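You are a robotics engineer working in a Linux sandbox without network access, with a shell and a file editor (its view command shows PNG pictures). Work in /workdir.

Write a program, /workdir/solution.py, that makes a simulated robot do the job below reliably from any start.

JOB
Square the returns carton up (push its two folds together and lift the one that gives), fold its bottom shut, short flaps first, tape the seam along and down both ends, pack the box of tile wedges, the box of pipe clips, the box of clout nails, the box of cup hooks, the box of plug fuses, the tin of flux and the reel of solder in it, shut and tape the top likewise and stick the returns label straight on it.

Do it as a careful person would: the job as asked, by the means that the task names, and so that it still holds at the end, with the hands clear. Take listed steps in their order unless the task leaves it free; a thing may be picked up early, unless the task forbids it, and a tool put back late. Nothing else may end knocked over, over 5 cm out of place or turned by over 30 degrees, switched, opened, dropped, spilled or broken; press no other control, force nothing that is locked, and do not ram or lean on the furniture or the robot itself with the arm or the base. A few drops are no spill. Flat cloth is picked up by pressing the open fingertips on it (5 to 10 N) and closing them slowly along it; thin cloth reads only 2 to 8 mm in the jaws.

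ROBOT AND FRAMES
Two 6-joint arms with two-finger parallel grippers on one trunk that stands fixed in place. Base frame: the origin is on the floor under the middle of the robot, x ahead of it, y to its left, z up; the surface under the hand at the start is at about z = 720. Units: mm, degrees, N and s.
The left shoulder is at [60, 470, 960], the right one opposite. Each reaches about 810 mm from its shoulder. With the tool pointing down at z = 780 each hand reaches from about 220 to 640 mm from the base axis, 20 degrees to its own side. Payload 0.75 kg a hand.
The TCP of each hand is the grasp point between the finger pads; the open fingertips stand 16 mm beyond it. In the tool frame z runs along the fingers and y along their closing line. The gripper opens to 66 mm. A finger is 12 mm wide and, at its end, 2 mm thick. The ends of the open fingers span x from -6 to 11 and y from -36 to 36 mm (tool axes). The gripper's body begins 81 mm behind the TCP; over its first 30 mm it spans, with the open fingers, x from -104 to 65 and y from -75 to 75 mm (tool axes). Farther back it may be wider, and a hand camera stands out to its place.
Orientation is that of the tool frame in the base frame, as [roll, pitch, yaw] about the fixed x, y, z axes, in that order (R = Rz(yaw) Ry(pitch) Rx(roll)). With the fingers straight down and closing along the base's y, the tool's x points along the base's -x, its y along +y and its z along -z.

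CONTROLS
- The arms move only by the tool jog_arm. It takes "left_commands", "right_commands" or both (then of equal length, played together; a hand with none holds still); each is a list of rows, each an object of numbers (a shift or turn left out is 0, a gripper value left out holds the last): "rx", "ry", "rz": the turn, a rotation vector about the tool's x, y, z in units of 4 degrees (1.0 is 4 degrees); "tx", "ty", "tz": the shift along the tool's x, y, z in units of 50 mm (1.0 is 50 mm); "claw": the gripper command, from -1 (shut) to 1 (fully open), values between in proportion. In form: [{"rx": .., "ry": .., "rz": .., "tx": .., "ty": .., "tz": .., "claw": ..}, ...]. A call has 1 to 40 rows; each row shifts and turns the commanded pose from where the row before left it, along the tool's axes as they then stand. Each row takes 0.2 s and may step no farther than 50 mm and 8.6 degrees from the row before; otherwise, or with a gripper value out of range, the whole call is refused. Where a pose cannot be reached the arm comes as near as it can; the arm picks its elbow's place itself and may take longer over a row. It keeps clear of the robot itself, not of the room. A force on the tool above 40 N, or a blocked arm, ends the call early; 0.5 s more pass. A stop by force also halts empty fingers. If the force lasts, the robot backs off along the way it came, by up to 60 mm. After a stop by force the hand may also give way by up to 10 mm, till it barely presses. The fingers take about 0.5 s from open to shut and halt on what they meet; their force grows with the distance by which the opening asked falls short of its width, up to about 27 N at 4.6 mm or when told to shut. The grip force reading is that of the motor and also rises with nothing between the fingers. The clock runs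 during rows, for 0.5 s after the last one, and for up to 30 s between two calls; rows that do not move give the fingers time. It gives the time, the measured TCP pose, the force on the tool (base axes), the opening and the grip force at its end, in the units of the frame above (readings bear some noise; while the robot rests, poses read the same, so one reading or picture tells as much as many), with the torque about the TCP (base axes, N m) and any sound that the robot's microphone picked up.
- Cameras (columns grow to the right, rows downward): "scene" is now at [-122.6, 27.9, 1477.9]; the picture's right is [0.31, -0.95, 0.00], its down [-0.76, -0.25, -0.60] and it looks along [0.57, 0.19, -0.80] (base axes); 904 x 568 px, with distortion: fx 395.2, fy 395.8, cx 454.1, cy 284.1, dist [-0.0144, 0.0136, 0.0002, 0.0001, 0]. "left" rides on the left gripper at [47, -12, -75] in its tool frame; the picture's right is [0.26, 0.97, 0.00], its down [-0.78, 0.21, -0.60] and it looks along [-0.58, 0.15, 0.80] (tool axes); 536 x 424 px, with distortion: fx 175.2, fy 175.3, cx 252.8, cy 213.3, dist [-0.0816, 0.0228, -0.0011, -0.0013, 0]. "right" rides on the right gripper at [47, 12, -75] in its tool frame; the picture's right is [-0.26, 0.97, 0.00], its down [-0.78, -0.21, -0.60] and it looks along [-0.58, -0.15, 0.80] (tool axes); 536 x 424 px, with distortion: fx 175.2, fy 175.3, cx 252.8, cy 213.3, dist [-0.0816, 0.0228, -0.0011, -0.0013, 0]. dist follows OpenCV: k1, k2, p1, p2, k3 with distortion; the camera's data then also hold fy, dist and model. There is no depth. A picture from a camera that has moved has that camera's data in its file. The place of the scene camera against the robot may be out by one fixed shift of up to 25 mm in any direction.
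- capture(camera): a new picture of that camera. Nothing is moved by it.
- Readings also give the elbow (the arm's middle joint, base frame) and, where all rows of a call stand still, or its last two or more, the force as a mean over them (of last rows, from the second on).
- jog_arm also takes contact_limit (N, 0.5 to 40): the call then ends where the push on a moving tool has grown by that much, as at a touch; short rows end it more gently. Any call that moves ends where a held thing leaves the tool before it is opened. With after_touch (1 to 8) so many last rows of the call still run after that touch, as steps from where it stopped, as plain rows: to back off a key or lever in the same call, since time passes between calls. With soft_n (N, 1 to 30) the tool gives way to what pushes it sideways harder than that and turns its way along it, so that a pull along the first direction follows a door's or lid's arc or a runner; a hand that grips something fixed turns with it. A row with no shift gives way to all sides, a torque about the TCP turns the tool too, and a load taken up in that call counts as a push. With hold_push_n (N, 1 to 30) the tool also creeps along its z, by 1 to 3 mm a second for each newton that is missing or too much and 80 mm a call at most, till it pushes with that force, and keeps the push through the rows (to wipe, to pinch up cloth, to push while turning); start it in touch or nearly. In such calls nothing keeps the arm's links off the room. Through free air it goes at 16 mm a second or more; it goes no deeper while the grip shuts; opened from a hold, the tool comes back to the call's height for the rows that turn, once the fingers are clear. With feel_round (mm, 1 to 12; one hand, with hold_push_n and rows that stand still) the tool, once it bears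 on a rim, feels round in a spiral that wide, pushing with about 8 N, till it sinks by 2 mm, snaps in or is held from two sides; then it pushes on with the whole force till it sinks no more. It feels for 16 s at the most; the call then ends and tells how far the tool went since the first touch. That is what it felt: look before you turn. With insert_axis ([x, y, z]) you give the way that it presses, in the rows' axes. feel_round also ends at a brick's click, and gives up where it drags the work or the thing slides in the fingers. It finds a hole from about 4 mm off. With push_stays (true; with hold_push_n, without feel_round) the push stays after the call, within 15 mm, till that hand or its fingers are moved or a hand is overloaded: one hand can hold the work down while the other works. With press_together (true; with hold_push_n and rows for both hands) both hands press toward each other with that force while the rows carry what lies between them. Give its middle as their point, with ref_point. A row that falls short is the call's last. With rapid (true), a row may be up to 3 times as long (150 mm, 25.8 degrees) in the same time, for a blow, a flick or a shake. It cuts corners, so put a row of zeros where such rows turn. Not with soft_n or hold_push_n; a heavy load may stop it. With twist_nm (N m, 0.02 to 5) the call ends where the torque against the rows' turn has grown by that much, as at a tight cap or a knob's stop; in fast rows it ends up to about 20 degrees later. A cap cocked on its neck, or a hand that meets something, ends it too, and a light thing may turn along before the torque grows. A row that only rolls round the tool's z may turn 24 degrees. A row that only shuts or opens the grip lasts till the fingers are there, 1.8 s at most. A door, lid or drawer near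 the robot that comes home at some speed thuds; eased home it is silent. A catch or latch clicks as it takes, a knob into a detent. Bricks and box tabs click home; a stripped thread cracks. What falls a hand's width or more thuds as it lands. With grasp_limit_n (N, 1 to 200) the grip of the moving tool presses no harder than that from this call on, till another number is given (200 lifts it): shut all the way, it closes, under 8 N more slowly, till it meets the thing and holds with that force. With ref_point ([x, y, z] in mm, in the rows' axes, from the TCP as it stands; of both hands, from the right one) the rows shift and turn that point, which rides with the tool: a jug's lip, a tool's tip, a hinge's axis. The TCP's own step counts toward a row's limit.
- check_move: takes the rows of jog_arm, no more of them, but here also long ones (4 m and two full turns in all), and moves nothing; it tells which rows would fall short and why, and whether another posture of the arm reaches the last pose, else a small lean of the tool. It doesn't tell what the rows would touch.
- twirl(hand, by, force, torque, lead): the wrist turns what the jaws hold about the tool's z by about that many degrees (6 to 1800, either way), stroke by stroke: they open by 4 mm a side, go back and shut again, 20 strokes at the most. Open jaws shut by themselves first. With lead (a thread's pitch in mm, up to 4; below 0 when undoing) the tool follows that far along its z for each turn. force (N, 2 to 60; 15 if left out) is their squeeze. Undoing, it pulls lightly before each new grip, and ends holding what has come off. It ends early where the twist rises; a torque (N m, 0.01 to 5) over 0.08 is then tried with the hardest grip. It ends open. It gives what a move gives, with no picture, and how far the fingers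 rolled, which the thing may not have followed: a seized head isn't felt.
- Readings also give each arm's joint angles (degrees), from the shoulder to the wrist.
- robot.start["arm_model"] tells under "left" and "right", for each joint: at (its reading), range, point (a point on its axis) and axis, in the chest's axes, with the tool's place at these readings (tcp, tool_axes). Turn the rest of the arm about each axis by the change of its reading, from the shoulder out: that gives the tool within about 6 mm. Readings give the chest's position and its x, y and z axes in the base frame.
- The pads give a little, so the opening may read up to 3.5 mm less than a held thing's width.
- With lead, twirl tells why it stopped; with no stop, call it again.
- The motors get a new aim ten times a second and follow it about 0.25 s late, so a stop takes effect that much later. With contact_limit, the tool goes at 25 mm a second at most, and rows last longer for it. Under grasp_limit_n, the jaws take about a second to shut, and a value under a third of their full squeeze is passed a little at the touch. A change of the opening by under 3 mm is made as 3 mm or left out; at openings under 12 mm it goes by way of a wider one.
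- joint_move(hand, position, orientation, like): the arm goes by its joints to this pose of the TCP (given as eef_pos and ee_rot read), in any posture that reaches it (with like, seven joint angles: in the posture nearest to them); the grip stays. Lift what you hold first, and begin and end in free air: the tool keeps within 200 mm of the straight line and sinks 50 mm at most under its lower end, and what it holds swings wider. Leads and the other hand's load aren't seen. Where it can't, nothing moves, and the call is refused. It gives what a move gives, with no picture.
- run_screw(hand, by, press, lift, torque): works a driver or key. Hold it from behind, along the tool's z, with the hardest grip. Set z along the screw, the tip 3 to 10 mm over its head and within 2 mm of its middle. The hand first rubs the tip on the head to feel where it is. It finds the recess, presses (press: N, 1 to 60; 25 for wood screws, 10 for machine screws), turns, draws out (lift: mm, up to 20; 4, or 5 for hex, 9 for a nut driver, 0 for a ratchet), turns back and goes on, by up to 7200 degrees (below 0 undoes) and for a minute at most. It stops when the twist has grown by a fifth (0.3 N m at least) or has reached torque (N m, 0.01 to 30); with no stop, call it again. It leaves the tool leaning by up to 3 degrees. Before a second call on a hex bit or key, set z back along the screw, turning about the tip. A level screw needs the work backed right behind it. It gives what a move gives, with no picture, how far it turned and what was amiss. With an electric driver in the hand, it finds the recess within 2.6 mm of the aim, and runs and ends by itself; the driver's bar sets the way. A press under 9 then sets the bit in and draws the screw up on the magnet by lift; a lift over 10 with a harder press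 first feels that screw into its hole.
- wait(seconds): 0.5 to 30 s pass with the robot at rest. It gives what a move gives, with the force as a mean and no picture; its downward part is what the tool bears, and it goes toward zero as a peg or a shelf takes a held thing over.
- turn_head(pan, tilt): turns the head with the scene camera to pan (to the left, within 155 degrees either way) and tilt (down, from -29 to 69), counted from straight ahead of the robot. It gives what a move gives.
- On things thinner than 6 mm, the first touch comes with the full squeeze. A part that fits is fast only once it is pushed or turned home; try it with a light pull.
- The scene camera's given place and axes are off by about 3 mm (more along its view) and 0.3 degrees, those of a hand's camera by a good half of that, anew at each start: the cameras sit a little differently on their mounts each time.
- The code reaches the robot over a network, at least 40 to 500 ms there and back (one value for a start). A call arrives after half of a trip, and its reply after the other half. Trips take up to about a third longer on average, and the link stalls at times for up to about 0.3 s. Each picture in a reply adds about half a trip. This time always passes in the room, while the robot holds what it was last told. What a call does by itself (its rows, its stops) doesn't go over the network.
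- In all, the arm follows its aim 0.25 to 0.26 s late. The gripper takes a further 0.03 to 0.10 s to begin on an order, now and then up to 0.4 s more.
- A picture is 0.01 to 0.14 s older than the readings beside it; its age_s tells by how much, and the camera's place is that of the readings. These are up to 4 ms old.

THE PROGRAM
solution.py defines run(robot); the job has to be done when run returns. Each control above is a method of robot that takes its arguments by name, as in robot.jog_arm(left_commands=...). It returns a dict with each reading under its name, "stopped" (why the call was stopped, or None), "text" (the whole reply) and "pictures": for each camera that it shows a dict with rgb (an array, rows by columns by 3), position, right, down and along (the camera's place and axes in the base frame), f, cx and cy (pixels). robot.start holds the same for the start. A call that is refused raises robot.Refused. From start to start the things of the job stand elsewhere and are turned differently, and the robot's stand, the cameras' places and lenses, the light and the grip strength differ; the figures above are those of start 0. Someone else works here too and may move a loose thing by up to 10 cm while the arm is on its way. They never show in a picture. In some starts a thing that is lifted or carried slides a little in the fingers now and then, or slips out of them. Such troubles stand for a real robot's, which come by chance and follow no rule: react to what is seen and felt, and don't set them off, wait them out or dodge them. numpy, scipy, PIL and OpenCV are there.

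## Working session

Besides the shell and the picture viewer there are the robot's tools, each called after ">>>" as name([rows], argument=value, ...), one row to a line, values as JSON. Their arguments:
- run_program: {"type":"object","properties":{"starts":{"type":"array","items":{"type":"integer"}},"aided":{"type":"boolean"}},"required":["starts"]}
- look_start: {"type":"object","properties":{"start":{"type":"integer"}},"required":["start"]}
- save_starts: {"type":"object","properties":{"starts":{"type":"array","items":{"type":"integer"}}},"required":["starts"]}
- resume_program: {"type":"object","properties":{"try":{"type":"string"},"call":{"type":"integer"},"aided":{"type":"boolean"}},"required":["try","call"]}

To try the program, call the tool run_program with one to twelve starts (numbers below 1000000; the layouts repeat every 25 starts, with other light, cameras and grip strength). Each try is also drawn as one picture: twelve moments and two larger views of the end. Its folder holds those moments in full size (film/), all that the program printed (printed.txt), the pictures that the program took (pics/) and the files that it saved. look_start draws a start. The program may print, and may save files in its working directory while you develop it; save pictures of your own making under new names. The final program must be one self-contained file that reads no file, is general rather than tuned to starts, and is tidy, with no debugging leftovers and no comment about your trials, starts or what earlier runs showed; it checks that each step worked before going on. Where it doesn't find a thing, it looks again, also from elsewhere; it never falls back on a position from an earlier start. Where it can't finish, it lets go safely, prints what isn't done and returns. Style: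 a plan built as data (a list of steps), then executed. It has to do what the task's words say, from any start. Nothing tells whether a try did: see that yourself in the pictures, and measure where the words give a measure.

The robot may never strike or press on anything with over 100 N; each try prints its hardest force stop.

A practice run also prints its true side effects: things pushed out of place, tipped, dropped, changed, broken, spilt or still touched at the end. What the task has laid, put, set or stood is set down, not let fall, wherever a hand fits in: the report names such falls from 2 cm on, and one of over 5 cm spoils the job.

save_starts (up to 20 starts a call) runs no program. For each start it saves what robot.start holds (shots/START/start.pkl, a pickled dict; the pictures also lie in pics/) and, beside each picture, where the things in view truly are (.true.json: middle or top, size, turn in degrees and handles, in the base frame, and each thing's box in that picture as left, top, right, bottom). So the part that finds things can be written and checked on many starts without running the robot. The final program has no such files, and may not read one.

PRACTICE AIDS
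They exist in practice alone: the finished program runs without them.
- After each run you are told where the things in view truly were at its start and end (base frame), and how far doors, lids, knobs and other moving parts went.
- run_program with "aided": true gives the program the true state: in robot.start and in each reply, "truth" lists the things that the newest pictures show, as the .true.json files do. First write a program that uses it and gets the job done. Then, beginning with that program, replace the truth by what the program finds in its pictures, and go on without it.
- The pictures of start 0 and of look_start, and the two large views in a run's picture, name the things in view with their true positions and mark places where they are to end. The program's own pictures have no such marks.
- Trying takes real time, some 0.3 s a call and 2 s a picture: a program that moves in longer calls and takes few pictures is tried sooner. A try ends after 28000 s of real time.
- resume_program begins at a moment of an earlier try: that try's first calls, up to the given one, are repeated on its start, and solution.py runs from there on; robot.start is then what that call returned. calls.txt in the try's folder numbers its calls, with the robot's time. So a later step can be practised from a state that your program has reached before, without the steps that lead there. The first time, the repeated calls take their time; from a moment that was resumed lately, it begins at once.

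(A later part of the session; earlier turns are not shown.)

View /workdir/w/m.jpg

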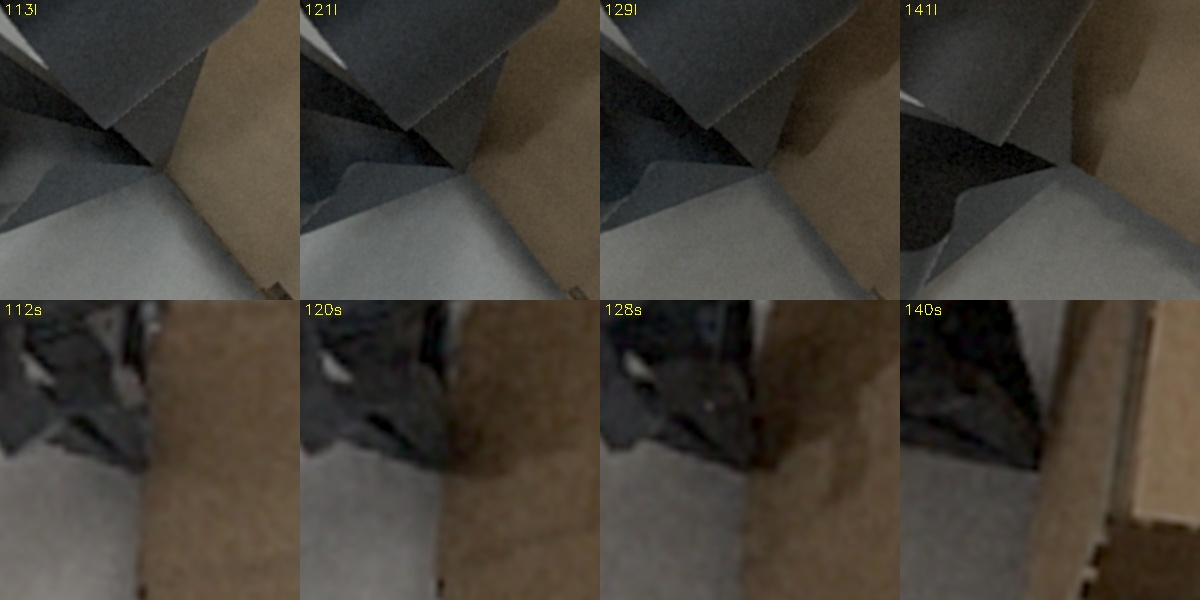

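```bash
cd /workdir; wc -l src/*.py; cat w/b.sh
```

```text
   207 src/a_geom.py
   253 src/b_motion.py
   175 src/c_sight.py
   261 src/d_space.py
    91 src/dev.py
    58 src/e_carton.py
    84 src/f_looks.py
   180 src/g_eyes.py
   245 src/h_bench.py
   291 src/i_wares.py
   223 src/j_tube.py
   193 src/k_flaps.py
   159 src/l_tape.py
    86 src/m_label.py
    74 src/z_plan.py
  2580 total
#!/bin/bash
# b.sh LAST ONCE [RUNDIR STEP] : build a dev solution.py (stop after step LAST; ONCE=max tries or 0; resume at STEP)
cd /workdir
python3 - "$@" <<'Q'
import sys,pickle,base64,glob,os
a=b=''
if len(sys.argv)>3:
    d=sorted(glob.glob(f'runs/{sys.argv[3]}*'))[-1]; n,a,b=pickle.load(open(f'{d}/state{int(sys.argv[4]):02d}.pk','rb')); a,b=(base64.b64encode(x).decode() for x in(a,b)); print('resume',d[5:],'call',n)
src=''.join(open(f).read() for f in sorted(glob.glob('src/[a-z]_*.py')))+f'\nLAST,ONCE={sys.argv[1]},{sys.argv[2]}\nRESUME={a!r}\nRESUME0={b!r}\n'+open('src/dev.py').read()+(open(os.environ['EXP']).read() if os.environ.get('EXP') else '')
compile(src,'solution.py','exec'); open('solution.py','w').write(src)
Q
python3 - <<'Q'
import os,pickle,runpy
os.chdir('/workdir/w/dry'); G=runpy.run_path('/workdir/solution.py')
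class R: start=pickle.load(open('/workdir/shots/7/start.pkl','rb'))
G['Dev'](R)
Q
```

```bash
cd /workdir; cat src/j_tube.py
```

```text
# ---------------------------------------------------------------- squaring the carton and standing it up

VEE, SQUEEZE, OVERBENT = 20, 22, 133
PINCH = tips_at((-107, 0, 87), frame(rot_y(3.4) @ X, x=-Y))
UNDER_SLAB = block(WORLD, (-300, -700, TABLE), (175, 700, 830))


def stop_station(pose, blocks, angle, force=0, gap=0, up=0):
    """The shut left fingertips as a stop at the left fold, and later low on the wall that rises from it."""
    c, s = cos_sin(angle)
    rise, tilt = np.interp(angle, (30, 65, 92), (-3, 6, 28)), np.interp(angle, (60, 92), (26, 45))
    point = vec(0, 122, 1) if angle <= 30 else vec(0, 122 - max(rise, 0) * c + 4 * s, 4 + rise * s)
    pitches, rolls = family((-10, 0, 10, 20), (0, 180)).T
    R = np.array([pose.R @ rot_x(-tilt) @ rot_y(-pitch) @ DOWN @ rot_z(roll) for pitch, roll in zip(pitches, rolls)])
    push = pose.R @ vec(0, -force, -3 * (angle < 30 and force > 0))
    return Station(tips_at(pose @ (point + (0, gap, up)), R), SHUT, push, blocks, (), np.abs(pitches) / 30)


def vee_station(pose, blocks, angle, force=0, down=0, gap=0, up=0):
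    """The open right jaws on the right fold: one finger behind it, the other's tip on top."""
    c, s = cos_sin(angle)
    top = 11 + 170 * s
    lap = min(OPEN * cos_sin(VEE)[1], top - 1)
    y = -120 - 170 * c - 3.5 * s + lap * min(c / s, math.tan(math.radians(VEE + 5))) * min(1, angle / 9) ** 2
    pitches = np.arange(-10, 31, 5)
    R = np.array([pose.R @ rot_x(VEE) @ rot_y(-pitch) @ DOWN for pitch in pitches])
    return Station(tips_at(pose @ (0, y - gap, top - lap + up) + OPEN / 2 * R[..., 1], R), OPEN,
                   pose.R @ vec(0, force, -down), blocks, (), np.abs(pitches - min(angle, 90) / 6) / 25)


def squaring_paths(bench, tube, blocks):
    """Both hands push the folds together and the right one lifts its fold. It then goes on alone, well past square."""
    stop, vee = partial(stop_station, tube.pose, blocks), partial(vee_station, tube.pose, blocks)
    start = min(tube.angle, 92) if tube.angle > 8 else 2
    pairs = [(stop(start, 0, gap, up), vee(start, 0, 0, gap, up))
             for gap, up in ((10, 60), (9, 12), (9, 4), (0, 2))]
    if start == 2:
        pairs += [(stop(2, force), vee(2, force, up=2)) for force in (SQUEEZE / 3, 2 * SQUEEZE / 3, SQUEEZE)]
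        pairs += [(stop(2, SQUEEZE), vee(angle, SQUEEZE, up=up)) for angle, up in ((4, 7), (8, 10))]
    for angle in [a for a in (12, 15, 20, 25, 30, 40, 50, 60, 70, 80, 86) if a > start] + [92]:
        force = max(4, 3 / cos_sin(angle)[1])
        pairs.append((stop(angle, force * (angle < 85)), vee(angle, force, np.interp(angle, (10, 50, 80, 92), (1, 2, 3, 8)))))
    pairs += [(stop(92, 0, gap, up), pairs[-1][1]) for gap, up in ((25, 30), (70, 90), (120, 150))]
    left, right = map(list, zip(*pairs))
    right += [vee(angle, 2, 7) for angle in (100, 110, 120, 127, OVERBENT)]
    right += [vee(angle, 1, 4) for angle in (127, 120, 110, 100, 90)]
    right += [vee(90, 0, 0, gap, up) for gap, up in ((0, 5), (40, 25), (80, 60))]
    return bench.plan_both(left, right, turn=11)


def feel_table(bench, path):
    """Lowers a hand till it sinks no more, and corrects the arm's height and its path by where that is."""
    arm = bench.arms[path.side]
    for _ in range(6):
        height = arm.pose.p[2]
        bench.move(**{path.side: arm.goal.shifted(-2.5 * Z)})
        if arm.pose.p[2] > height - 0.7 and arm.pose.p[2] > arm.goal.p[2] + 2:
            break
    half = arm.width / 2 + 2
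    error = np.clip((arm.pose @ family((-6, 11), (-half, half), (TIP,)))[:, 2].min() - TABLE, -6, 6)
    arm.base[2] -= error
    path.knots[:] = moved(path.side, path.knots, error * Z)


def square(bench):
    bench.review()
    left, right = paths = with_room(bench, lambda blocks: squaring_paths(bench, bench.carton, blocks))
    bench.reach_for(*paths)
    bench.tread(paths, 1, 3, 8)
    for path in paths if bench.carton.angle <= 8 else ():
        feel_table(bench, path)
    bench.tread(paths, 2, 9, 4)
    bench.tread(paths, 9, len(left.knots), 10, 3)
    bench.tread([right], len(left.knots), -8, 10)
    bench.call('wait', seconds=10)
    bench.tread([right], -8, None, 10)
    bench.carton.angle = 92


def check_square(bench):
    tube, view = bench.carton, bench.look()
    tube.angle = max((2, 35, 65, 92), key=lambda angle: fit(tube_parts, [view], tube.pose, (angle,), size=130).weight)
    bench.follow_carton(view)
    if abs(tube.angle - 90) > 7:
        raise Trouble('the carton is not square')


def standing_path(bench, tube, blocks):
    """The right hand pinches the top wall's near flap, turns that end up and sets the carton on its site.

    Returns that path and the room that the carton takes on it."""
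    shear = -85 * cos_sin(tube.angle)[0]
    pinch, site = PINCH.shifted(shear * Y), work_sites(bench)[0]
    start, turn = tube.pose @ (0, shear, 0), wrap(yaw_of(site) - 270 - yaw_of(tube.pose))
    ways = family((340, 370, 400), (-200, -160, -120), (0.3, 0.45, 0.6))
    ways[:, 0] += site.p[0] - 380

    def hanging(f, lift):
        pitch = np.interp(f, (0, 0.55), (11.6, 90))
        c, s = cos_sin(pitch)
        return stack([Pose(vec(*(np.interp(f, (0, 0.55, 1), at) for at in zip(start, (x, y), site.p)),
                               TABLE + HALF_TUBE * s + 88 * c + lift),
                           tube.pose.R @ rot_z(np.interp(f, (first, 1), (0, turn))) @ rot_y(pitch)) for x, y, first in ways])

    cartons = [hanging(f, np.interp(f, (0, 0.1, 0.45, 0.6), (3, 10, 15, 28))) for f in np.linspace(0, 1, 15)]
    outline = family(np.linspace(-1, 1, 8), np.linspace(-1, 1, 8), (-1, 1)) * (HALF_TUBE, HALF_LENGTH, 88)
    swept = np.array([c.p[:, None] + outline @ c.R.swapaxes(1, 2) for c in cartons[1:]]).swapaxes(0, 1).reshape(len(ways), -1, 3)
    gap = gap_to_blocks(Balls(swept, np.full(swept.shape[1], 4.0)), [*blocks, SLAB])
    cost = np.where(gap > 0, 2 * np.maximum(0, 1 - gap / 20), np.inf)
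    lying = Pose(np.tile(start + 88 * Z, (len(ways), 1)), np.tile(tube.pose.R, (len(ways), 1, 1)))
    reach = [lying @ tips_at(pinch @ (TIP * Z) + d, rot_y(11.6) @ pinch.R) for d in ((-62, 0, 40), (-58, 0, 8), (0, 0, -2))]
    stations = [Station(poses, OPEN, NO_PUSH, blocks, (), cost) for poses in reach]
    stations += [Station(poses @ pinch, SHUT, NO_PUSH, blocks) for poses in cartons + [hanging(1, 12)]]
    stations += [Station(hanging(1, 0) @ pinch, SHUT, -2 * Z, blocks), Station(hanging(1, 70) @ pinch, 30, NO_PUSH, blocks)]
    path = bench.plan('right', stations)
    low = swept[path.picks[0]][swept[path.picks[0], :, 2] < TABLE + 50]
    return path, Balls(low * (1, 1, 0) + (TABLE + 18) * Z, np.full(len(low), 22.0))


def stand(bench):
    bench.review()
    make_room(bench, standing_path(bench, bench.carton, bench.fixtures())[1])
    path, _ = standing_path(bench, bench.carton, bench.things())
    bench.reach_for(path)
    bench.tread([path], 1, 3, 10)
    bench.grip(right=SHUT)
    bench.tread([path], 3, -3, 14, 4)
    bench.tread([path], -3, -1, 6)
    bench.grip(right=30)
    bench.carton = Carton(work_sites(bench)[0], BOTTOM_UP)
    bench.tread([path], -1, None, 15)


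def opening_room(bench, pose, spare):
    """The room that the carton and the hands need to square it at a pose and stand it up; None if that cannot be done."""
    fixtures, hulls = bench.fixtures(), [Tube(pose, angle).hull() for angle in (2, OVERBENT)]
    room = joined(*(ground(hull, 4 + spare) for hull in hulls))
    if gap_to_blocks(room, fixtures + [UNDER_SLAB]) < 0:
        return None
    try:
        paths = squaring_paths(bench, Tube(pose, 2), fixtures)
        if min(path.room for path in paths) < spare / 2:
            return None
        path, swept = standing_path(bench, Tube(pose, 92), fixtures)
    except OutOfReach:
        return None
    if max(p.cost for p in (*paths, path)) > 2.2 - spare / 20:
        return None
    flat, leaning = ground(hulls[0], 10), ground(block(pose, (-HALF_TUBE, 0, 0), (HALF_TUBE, 160, 0)), 10)
    return joined(flat, leaning, swept, room_of(bench, *paths, path))


def opening_place(bench):
    """The nearest pose at which the flat carton can be opened, and the room that it takes on its way and there."""
    now = bench.carton.pose
    room = opening_room(bench, now, 0)
    if room:
        return now, room
    yaw = yaw_of(now)
    moves = family(range(-60, 121, 15), range(-90, 121, 15), (0, -yaw / 2, -yaw))
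    for x, y, turn in sorted(moves, key=lambda move: norm(move * (1, 1, 2))):
        pose = Pose(now.p + (x, y, 0), rot_z(yaw + turn))
        lane = joined(*(ground(Tube(now.toward(pose, f), 2).hull(), 4) for f in (0.35, 0.7)))
        room = gap_to_blocks(lane, bench.fixtures()) > 0 and opening_room(bench, pose, 12)
        if room:
            return pose, joined(room, lane)
    raise Trouble('there is no room to open the carton')


def clear_table(bench):
    """Moves the wares away that lie where the carton is to be worked on, or that no hand could take from beside it."""
    bottom, packing, _ = work_sites(bench)
    bodies = [ground(Carton(bottom.toward(packing, f), UPRIGHT).body(), 25) for f in (0, 0.5, 1)]
    gun = [ground(box, 45) for box in bench.gun.blocks()]
    bench.reserved = joined(*bodies, *gun)
    blocks = bench.fixtures() + [block(packing, (-134, -99, 0), (134, 99, UPRIGHT + FLAP))]

    def can_take(ware, blocks):
        return any(bench.rate(side, table_stations(ware, ware.pose, blocks)).min() < 3 for side in SIDES)

    def shut_in(ware):
        return not can_take(ware, blocks) and can_take(ware, bench.fixtures())

    make_room(bench, joined(opening_place(bench)[1], *bodies), shut_in)


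def check_cleared(bench):
    bench.review()
    if any(lies_in(ground(Carton(site, UPRIGHT).body(), 5), ware) for site in work_sites(bench)[:2] for ware in bench.loose()):
        raise Trouble('a ware still lies where the carton is to stand')


def lay_out(bench):
    """Draws the flat carton, with both hands pressed on it, to where it can be opened."""
    bench.review()
    pose, room = opening_place(bench)
    now = bench.carton.pose
    if pose is now:
        return
    make_room(bench, room)
    now = bench.carton.pose
    leans = family(range(-20, 31, 10), range(-30, 31, 10), (0, 90, 180, 270))
    R = np.array([rot_y(-pitch) @ rot_x(tilt) @ DOWN @ rot_z(roll) for pitch, tilt, roll in leans])

    def stations(spot, blocks):
        pull = 3 * unit(pose @ spot - now @ spot)
        way = [(0, 50, NO_PUSH), (0, 12, NO_PUSH), (0, 2, -6 * Z), *((f, 2, pull - 6 * Z) for f in (0.1, 0.4, 0.7, 1)),
               (1, 12, NO_PUSH), (1, 50, NO_PUSH)]
        return [Station(tips_at(now.toward(pose, f) @ spot + up * Z, R), SHUT, push, blocks, (),
                        np.abs(leans[:, :2]).sum(1) / 60) for f, up, push in way]

    paths = with_room(bench, lambda blocks: bench.plan_both(stations(vec(-10, 70, 8), blocks), stations(vec(-10, -210, 11), blocks)))
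    bench.reach_for(*paths)
    bench.tread(paths, 1, None, 7)
    bench.carton.pose = pose


def check_laid_out(bench):
    bench.review()
    if not opening_room(bench, bench.carton.pose, 0):
        raise Trouble('the flat carton does not lie where it can be opened')
```

```bash
cd /workdir; cat src/b_motion.py; cat src/e_carton.py
```

```text
# ---------------------------------------------------------------- moving the arms

STIFFNESS = vec(75, 265, 227, 80, 150, 12)
# How far each joint rests from its aim: by its load, by friction and by friction under load; and the doubt in that.
LAG = np.array([[0, 0.08, 0.04, 0.3, 0.15, 0], [0.12, 0.2, 0.1, 0.25, 0.2, 0.2], [0, 0.07, 0.09, 0, 0, 0]]).T
LAG_DOUBT = np.array([[0.01, 0.08, 0.06, 0.6, 0.5, 0.01], [0.08] * 6, [0.01, 0.03, 0.03, 0.01, 0.01, 0.01]]).T
OPEN, SHUT = 66.0, 0.0
NO_PUSH = np.zeros(3)
Way = namedtuple('Way', 'pose opening push', defaults=(None, NO_PUSH))
Knot = namedtuple('Knot', 'q opening push', defaults=(None, NO_PUSH))
Load = namedtuple('Load', 'balls weight centre point up')
NO_LOAD = Load(np.zeros((0, 4)), 0.0, np.zeros(3), TIP * Z, None)


def gravity_torques(side, q):
    k = links(side, q)
    fore = unit(k.wrist - k.elbow)
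    masses = [(0.8, (SHOULDER[side] + k.elbow) / 2, 2), (0.45, k.elbow + 120 * fore, 3),
              (0.35, k.wrist - 40 * fore, 4), (0.8, k.wrist + 85 * k.tool.R[:, 2], 6)]
    origins = [SHOULDER[side], SHOULDER[side], k.elbow, k.wrist, k.wrist, k.wrist]
    out = np.zeros(6)
    for mass, at, joints in masses:
        for i in range(joints):
            arm, axis = at - origins[i], k.axes[i]
            out[i] += 9.81e-3 * mass * (arm[0] * axis[1] - arm[1] * axis[0])
    return out


def lag_terms(side, q, drag):
    weight = gravity_torques(side, q)
    return np.column_stack([weight, -drag, -drag * np.abs(weight)])


def across(orders):
    """Joint aims of the arms (row, arm, joint), changed so that a wrist passes its straight posture in one pure step.

    Returns all but the first, each with the number of the row that it stems from."""
    orders[..., 4] = np.copysign(np.maximum(np.abs(orders[..., 4]), 2), orders[..., 4])
    out, stems = [], []
    for i, (a, b) in enumerate(zip(orders, orders[1:])):
        passing = a[:, 4] * b[:, 4] < 0
        for end in (a, b) if passing.any() else ():
            out.append((a + b) / 2)
            out[-1][passing, 4] = np.copysign(2, end[passing, 4])
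        out.append(b)
        stems += [i] * (len(out) - len(stems))
    return list(zip(out, stems))


class Arm:
    """One arm: turns true tool poses into commands and readings into true poses."""

    def __init__(self, side):
        self.side = side
        self.zero, self.base, self.mount = np.zeros(6), np.zeros(3), np.zeros(6)
        self.sent = self.order = self.aim = self.q = None
        self.lag, self.rests, self.exact = LAG.copy(), [], False
        self.load, self.borne, self.held, self.trail = NO_LOAD, 0.0, None, []
        self.drag, self.push, self.opening = np.zeros(6), np.zeros(3), OPEN

    def read(self, reply):
        side = self.side
        self.q = np.delete(reply[side + '_joint angles'], 2)
        self.raw = Pose(vec(*reply[side + '_eef_pos']), from_euler(reply[side + '_ee_rot']))
        self.force = vec(*reply[side + '_contact_force'])
        self.width = reply[side + '_gripper_width']

    def restart(self):
        """Takes the measured pose for the commanded one, as the robot does after a stop."""
        self.sent, self.order, self.aim, self.exact = self.raw, self.q, self.q, False
        self.drag, self.push = np.zeros(6), np.zeros(3)

    def fall_short(self, before, after, text):
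        """Works out what stays commanded when a row between two joint aims ends as a reply's text tells."""
        short = re.search(r'short by ([\d.]+)', text)
        length = norm(links(self.side, before).tool.p - links(self.side, after).tool.p) + 1e-6
        self.order = after + min(float(short.group(1)) / length if short else 0, 1) * (before - after)
        if short and abs(self.q[4]) < 5:
            self.order += (self.q[3] - self.order[3]) * vec(0, 0, 0, 1, 0, -1)
        self.sent, self.exact = links(self.side, self.order).tool, False

    def true_pose(self, q):
        return links(self.side, q + self.zero).tool.shifted(self.base)

    @property
    def pose(self):
        return self.true_pose(self.q)

    @property
    def goal(self):
        return self.true_pose(self.aim)

    def options(self, pose):
        return postures(self.side, pose.shifted(-self.base)) - self.zero

    def solve(self, pose, near):
        q = min(self.options(pose), key=lambda a: np.abs(a - near).sum())
        if margin(q) < 1:
            raise OutOfReach(f'the {self.side} hand cannot reach {pose.p.round()}')
        return q

    def learn(self):
        """Refits the joints' lag to where the arm has come to rest in free air."""
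        if self.borne or abs(self.q[4]) < 12 or self.q[2] < 35 or np.abs(self.q - self.order).max() > 4:
            return
        self.rests.append((lag_terms(self.side, self.q, self.drag), self.q - self.order))
        terms, errors = map(np.array, zip(*self.rests))
        for i in range(6):
            prior = (0.3 / LAG_DOUBT[i]) ** 2
            self.lag[i] = np.linalg.solve(terms[:, i].T @ terms[:, i] + np.diag(prior),
                                          terms[:, i].T @ errors[:, i] + prior * LAG[i])

    def head_for(self, knot):
        """The joint aims that make the soft joints stand at a knot while the tool bears its load and pushes."""
        self.drag = np.clip(self.drag + (knot.q - self.aim) / 0.4, -1, 1)
        self.aim, self.push = knot.q, knot.push
        self.borne += np.clip(self.load.weight - self.borne, -1.5, 1.5)
        R, lift = links(self.side, self.aim).tool.R, self.borne * Z
        torque = np.cross(R @ self.load.point, self.push) + np.cross(R @ self.load.centre, lift)
        give = np.degrees(jacobian(self.side, self.aim).T @ np.append(self.push + lift, torque) / 1000 / STIFFNESS)
        order = self.aim + give - (self.lag * lag_terms(self.side, self.aim, self.drag)).sum(1)
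        order[2] = max(order[2], UPPER_BEND + 6)
        return np.clip(order, LIMITS[:, 0] + 0.5, LIMITS[:, 1] - 0.5)

    def row(self, order, opening):
        """The row for jog_arm that leads on to the given joint aims."""
        delta = self.sent.inverse() @ links(self.side, order).tool
        turn = to_rotvec(delta.R)
        part = min(1, 49.5 / (norm(delta.p) + 1e-9), 8.55 / (norm(turn) + 1e-9))
        shift, turn = part * delta.p, part * turn
        self.sent, self.order = self.sent @ Pose(shift, from_rotvec(turn)), order
        row = dict(zip(('tx', 'ty', 'tz', 'rx', 'ry', 'rz'), [*(shift / 50).tolist(), *(turn / 4).tolist()]))
        if opening is not None:
            row['claw'], self.opening = claw(opening), opening
        return row


def slack(knots):
    """Knots that leave the jaws as they are and do not push."""
    return [Knot(knot.q) for knot in knots]


def moved(side, knots, shift):
    """Knots with the tool shifted a little."""
    def move(q):
        slopes = jacobian(side, q) * np.repeat((1, 200), 3)[:, None]
        return q + np.degrees(np.linalg.solve(slopes.T @ slopes + 100 * np.eye(6), shift @ slopes[:3]))

    return [knot._replace(q=move(knot.q)) for knot in knots]


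def claw(opening):
    return float(2 * opening / OPEN - 1)


class Rig:
    """The robot with both arms."""

    def __init__(self, robot):
        self.robot = robot
        self.arms = {side: Arm(side) for side in SIDES}
        self.left, self.right = self.arms['left'], self.arms['right']
        self.head_shift, self.head_mount, self.whites, self.heard = np.zeros(3), np.zeros(6), {}, ''
        for arm in self.arms.values():
            arm.read(robot.start)
            arm.restart()

    def call(self, control, **arguments):
        reply = getattr(self.robot, control)(**arguments)
        if 'left_eef_pos' in reply:
            for arm in self.arms.values():
                arm.read(reply)
        self.heard += reply.get('heard') or ''
        return reply

    def move(self, step=30, turn=6, **ways):
        """Takes one or both hands straight to a pose or Way each."""
        ways = {side: way if isinstance(way, Way) else Way(way) for side, way in ways.items()}
        count = max(max(norm(way.pose.p - self.arms[side].goal.p) / 25, way.pose.angle_to(self.arms[side].goal) / 8, 1)
                    for side, way in ways.items())
        knots = {}
        for side, way in ways.items():
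            arm = self.arms[side]
            knots[side] = [Knot(arm.aim)]
            for f in np.linspace(0, 1, math.ceil(count) + 1)[1:]:
                q = arm.solve(arm.goal.toward(way.pose, f), knots[side][-1].q)
                knots[side].append(Knot(q, way.opening, arm.push + f * (way.push - arm.push)))
        self.follow(step, turn, **{side: run[1:] for side, run in knots.items()})

    def follow(self, step=30, turn=6, **knots):
        """Takes one or both arms through Knots, side by side, at most step mm and turn degrees in a row."""
        rows = {side: [] for side in knots}
        last = {side: Knot(self.arms[side].aim, None, self.arms[side].push) for side in knots}
        for pair in zip(*knots.values()):
            target = dict(zip(knots, pair))
            count = max(self.rows_needed(side, last[side], knot, step, turn) for side, knot in target.items())
            for side, (q, opening, push) in target.items():
                rows[side] += [Knot(last[side].q + f * (q - last[side].q), opening,
                                    last[side].push + f * (push - last[side].push)) for f in np.arange(1, count + 1) / count]
            last = target
        self.play(rows)

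    @staticmethod
    def rows_needed(side, a, b, step, turn):
        poses = [links(side, q).tool for q in np.linspace(a.q, b.q, 5)]
        pace = max(max(norm(u.p - v.p) / step, u.angle_to(v) / turn) for u, v in zip(poses, poses[1:]))
        return math.ceil(max(4 * pace, np.abs(b.q - a.q).max() / 8, norm(b.push - a.push) / 5, 1) - 0.05)

    def play(self, knots, tries=3):
        """Sends one row for each knot. An arm that sticks at its straight wrist is bent through it from where it is."""
        arms = [self.arms[side] for side in knots]
        for arm in arms:
            arm.trail += [knot.q for knot in knots[arm.side]]
        orders = [[arm.order] + [arm.head_for(knot) for knot in knots[arm.side]] for arm in arms]
        rows = across(np.array(orders).swapaxes(0, 1))
        while rows:
            passed = [[arm.order for arm in arms]] + [order for order, _ in rows[:40]]
            reply = self.call('jog_arm', **{arm.side + '_commands': [arm.row(order[i], knots[arm.side][stem].opening)
                                                                    for order, stem in rows[:40]] for i, arm in enumerate(arms)})
            short = {key.split()[0]: text for key, text in reply.items() if 'out of reach' in key}
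            if reply['stopped']:
                for arm in arms:
                    arm.restart()
                raise Trouble(reply['stopped'])
            if not short:
                rows = rows[40:]
                continue
            number, tries = min(int(re.search(r'\d+', text).group()) for text in short.values()), tries - 1
            for arm, before, after in zip(arms, passed[number - 1], passed[number]):
                arm.fall_short(before, after, short.get(arm.side, ''))
            if not tries or any(abs(self.arms[side].q[4]) > 5 for side in short):
                for arm in arms:
                    arm.aim, arm.push = arm.q, NO_PUSH
                raise Trouble('an arm fell short at ' + ' and '.join(short.values()))
            through = np.array([arm.order for arm in arms])
            through[:, 4] = passed[number][:, 4]
            rows = [(through, rows[number - 1][1])] + rows[number - 1:]

    def pin(self, side):
        """Tells the robot an arm's present aim outright, so that it is known exactly again."""
        arm = self.arms[side]
        pose = links(side, arm.order).tool
        self.call('joint_move', hand=side, position=pose.p.tolist(), orientation=to_euler(pose.R),
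                  like=np.insert(arm.order, 2, 0).tolist())
        arm.sent, arm.exact = pose, True

    def grip(self, **openings):
        """Sets the jaws' openings while the hands stay as they are."""
        self.call('jog_arm', **{side + '_commands': [{'claw': claw(opening)}] for side, opening in openings.items()})
        for side, opening in openings.items():
            self.arms[side].opening = opening



# ---------------------------------------------------------------- the carton

HALF_LENGTH, HALF_WIDTH, BOARD, FLAP = 122.0, 87.0, 4.0, 86.0
BOTTOM_UP, UPRIGHT = 189.0, 105.0
NEAR, FAR, LEFT, RIGHT = 0, 180, -90, 90
SHORT, LONG = (NEAR, FAR), (LEFT, RIGHT)
HALF_TUBE = 137.0


class Tube:
    """The carton lying open-ended on a long wall. Its pose lies under that wall's middle, with x away from the robot.

    The short walls rise by an angle from the right: 0 is flat and 90 square."""

    def __init__(self, pose, angle):
        self.pose, self.angle = pose, angle

    def hull(self):
        c, s = cos_sin(self.angle)
        return block(self.pose, (-HALF_TUBE, -122 - 170 * max(c, 0), 0), (HALF_TUBE, 122 - 170 * min(c, 0), 10 + 168 * s))


class Carton:
    """The standing carton. Its pose lies on the table under its middle, with x along the seam and toward the robot.

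    An upper flap is named by the heading of its wall in those axes. Its fold is 0 upright and 90 shut."""

    def __init__(self, pose, top):
        self.pose, self.top = pose, top
        self.folds = dict.fromkeys(SHORT + LONG, 0.0)

    def hinge(self, flap):
        """Axes in the middle of a flap's crease: x outward, z up."""
        out, height = (HALF_LENGTH, self.top - 6) if flap in SHORT else (HALF_WIDTH, self.top - 2)
        return self.pose @ Pose(rot_z(flap) @ vec(out, 0, height), rot_z(flap))

    def flap(self, flap, fold):
        """Axes of a folded flap: x out of its outer face, z from the crease to its edge."""
        return self.hinge(flap) @ turned(rot_y(-fold))

    def flap_block(self, flap, fold=None):
        half = HALF_WIDTH - 4 if flap in SHORT else HALF_LENGTH - 1
        return block(self.flap(flap, self.folds[flap] if fold is None else fold), (-2, -half, 0), (2, half, FLAP))

    def walls(self):
        return [block(self.hinge(flap), (-2, -half, -self.top), (2, half, 0))
                for flaps, half in ((SHORT, HALF_WIDTH), (LONG, HALF_LENGTH)) for flap in flaps]

    def blocks(self, but=()):
        return self.walls() + [self.flap_block(flap) for flap in self.folds if flap not in but]

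    def body(self, above=0):
        return block(self.pose, (-HALF_LENGTH - 2, -HALF_WIDTH - 2, 0), (HALF_LENGTH + 2, HALF_WIDTH + 2, self.top + above))

    def hull(self):
        return self.body(max(FLAP * max(cos_sin(fold)[0], 0) for fold in self.folds.values()))
```

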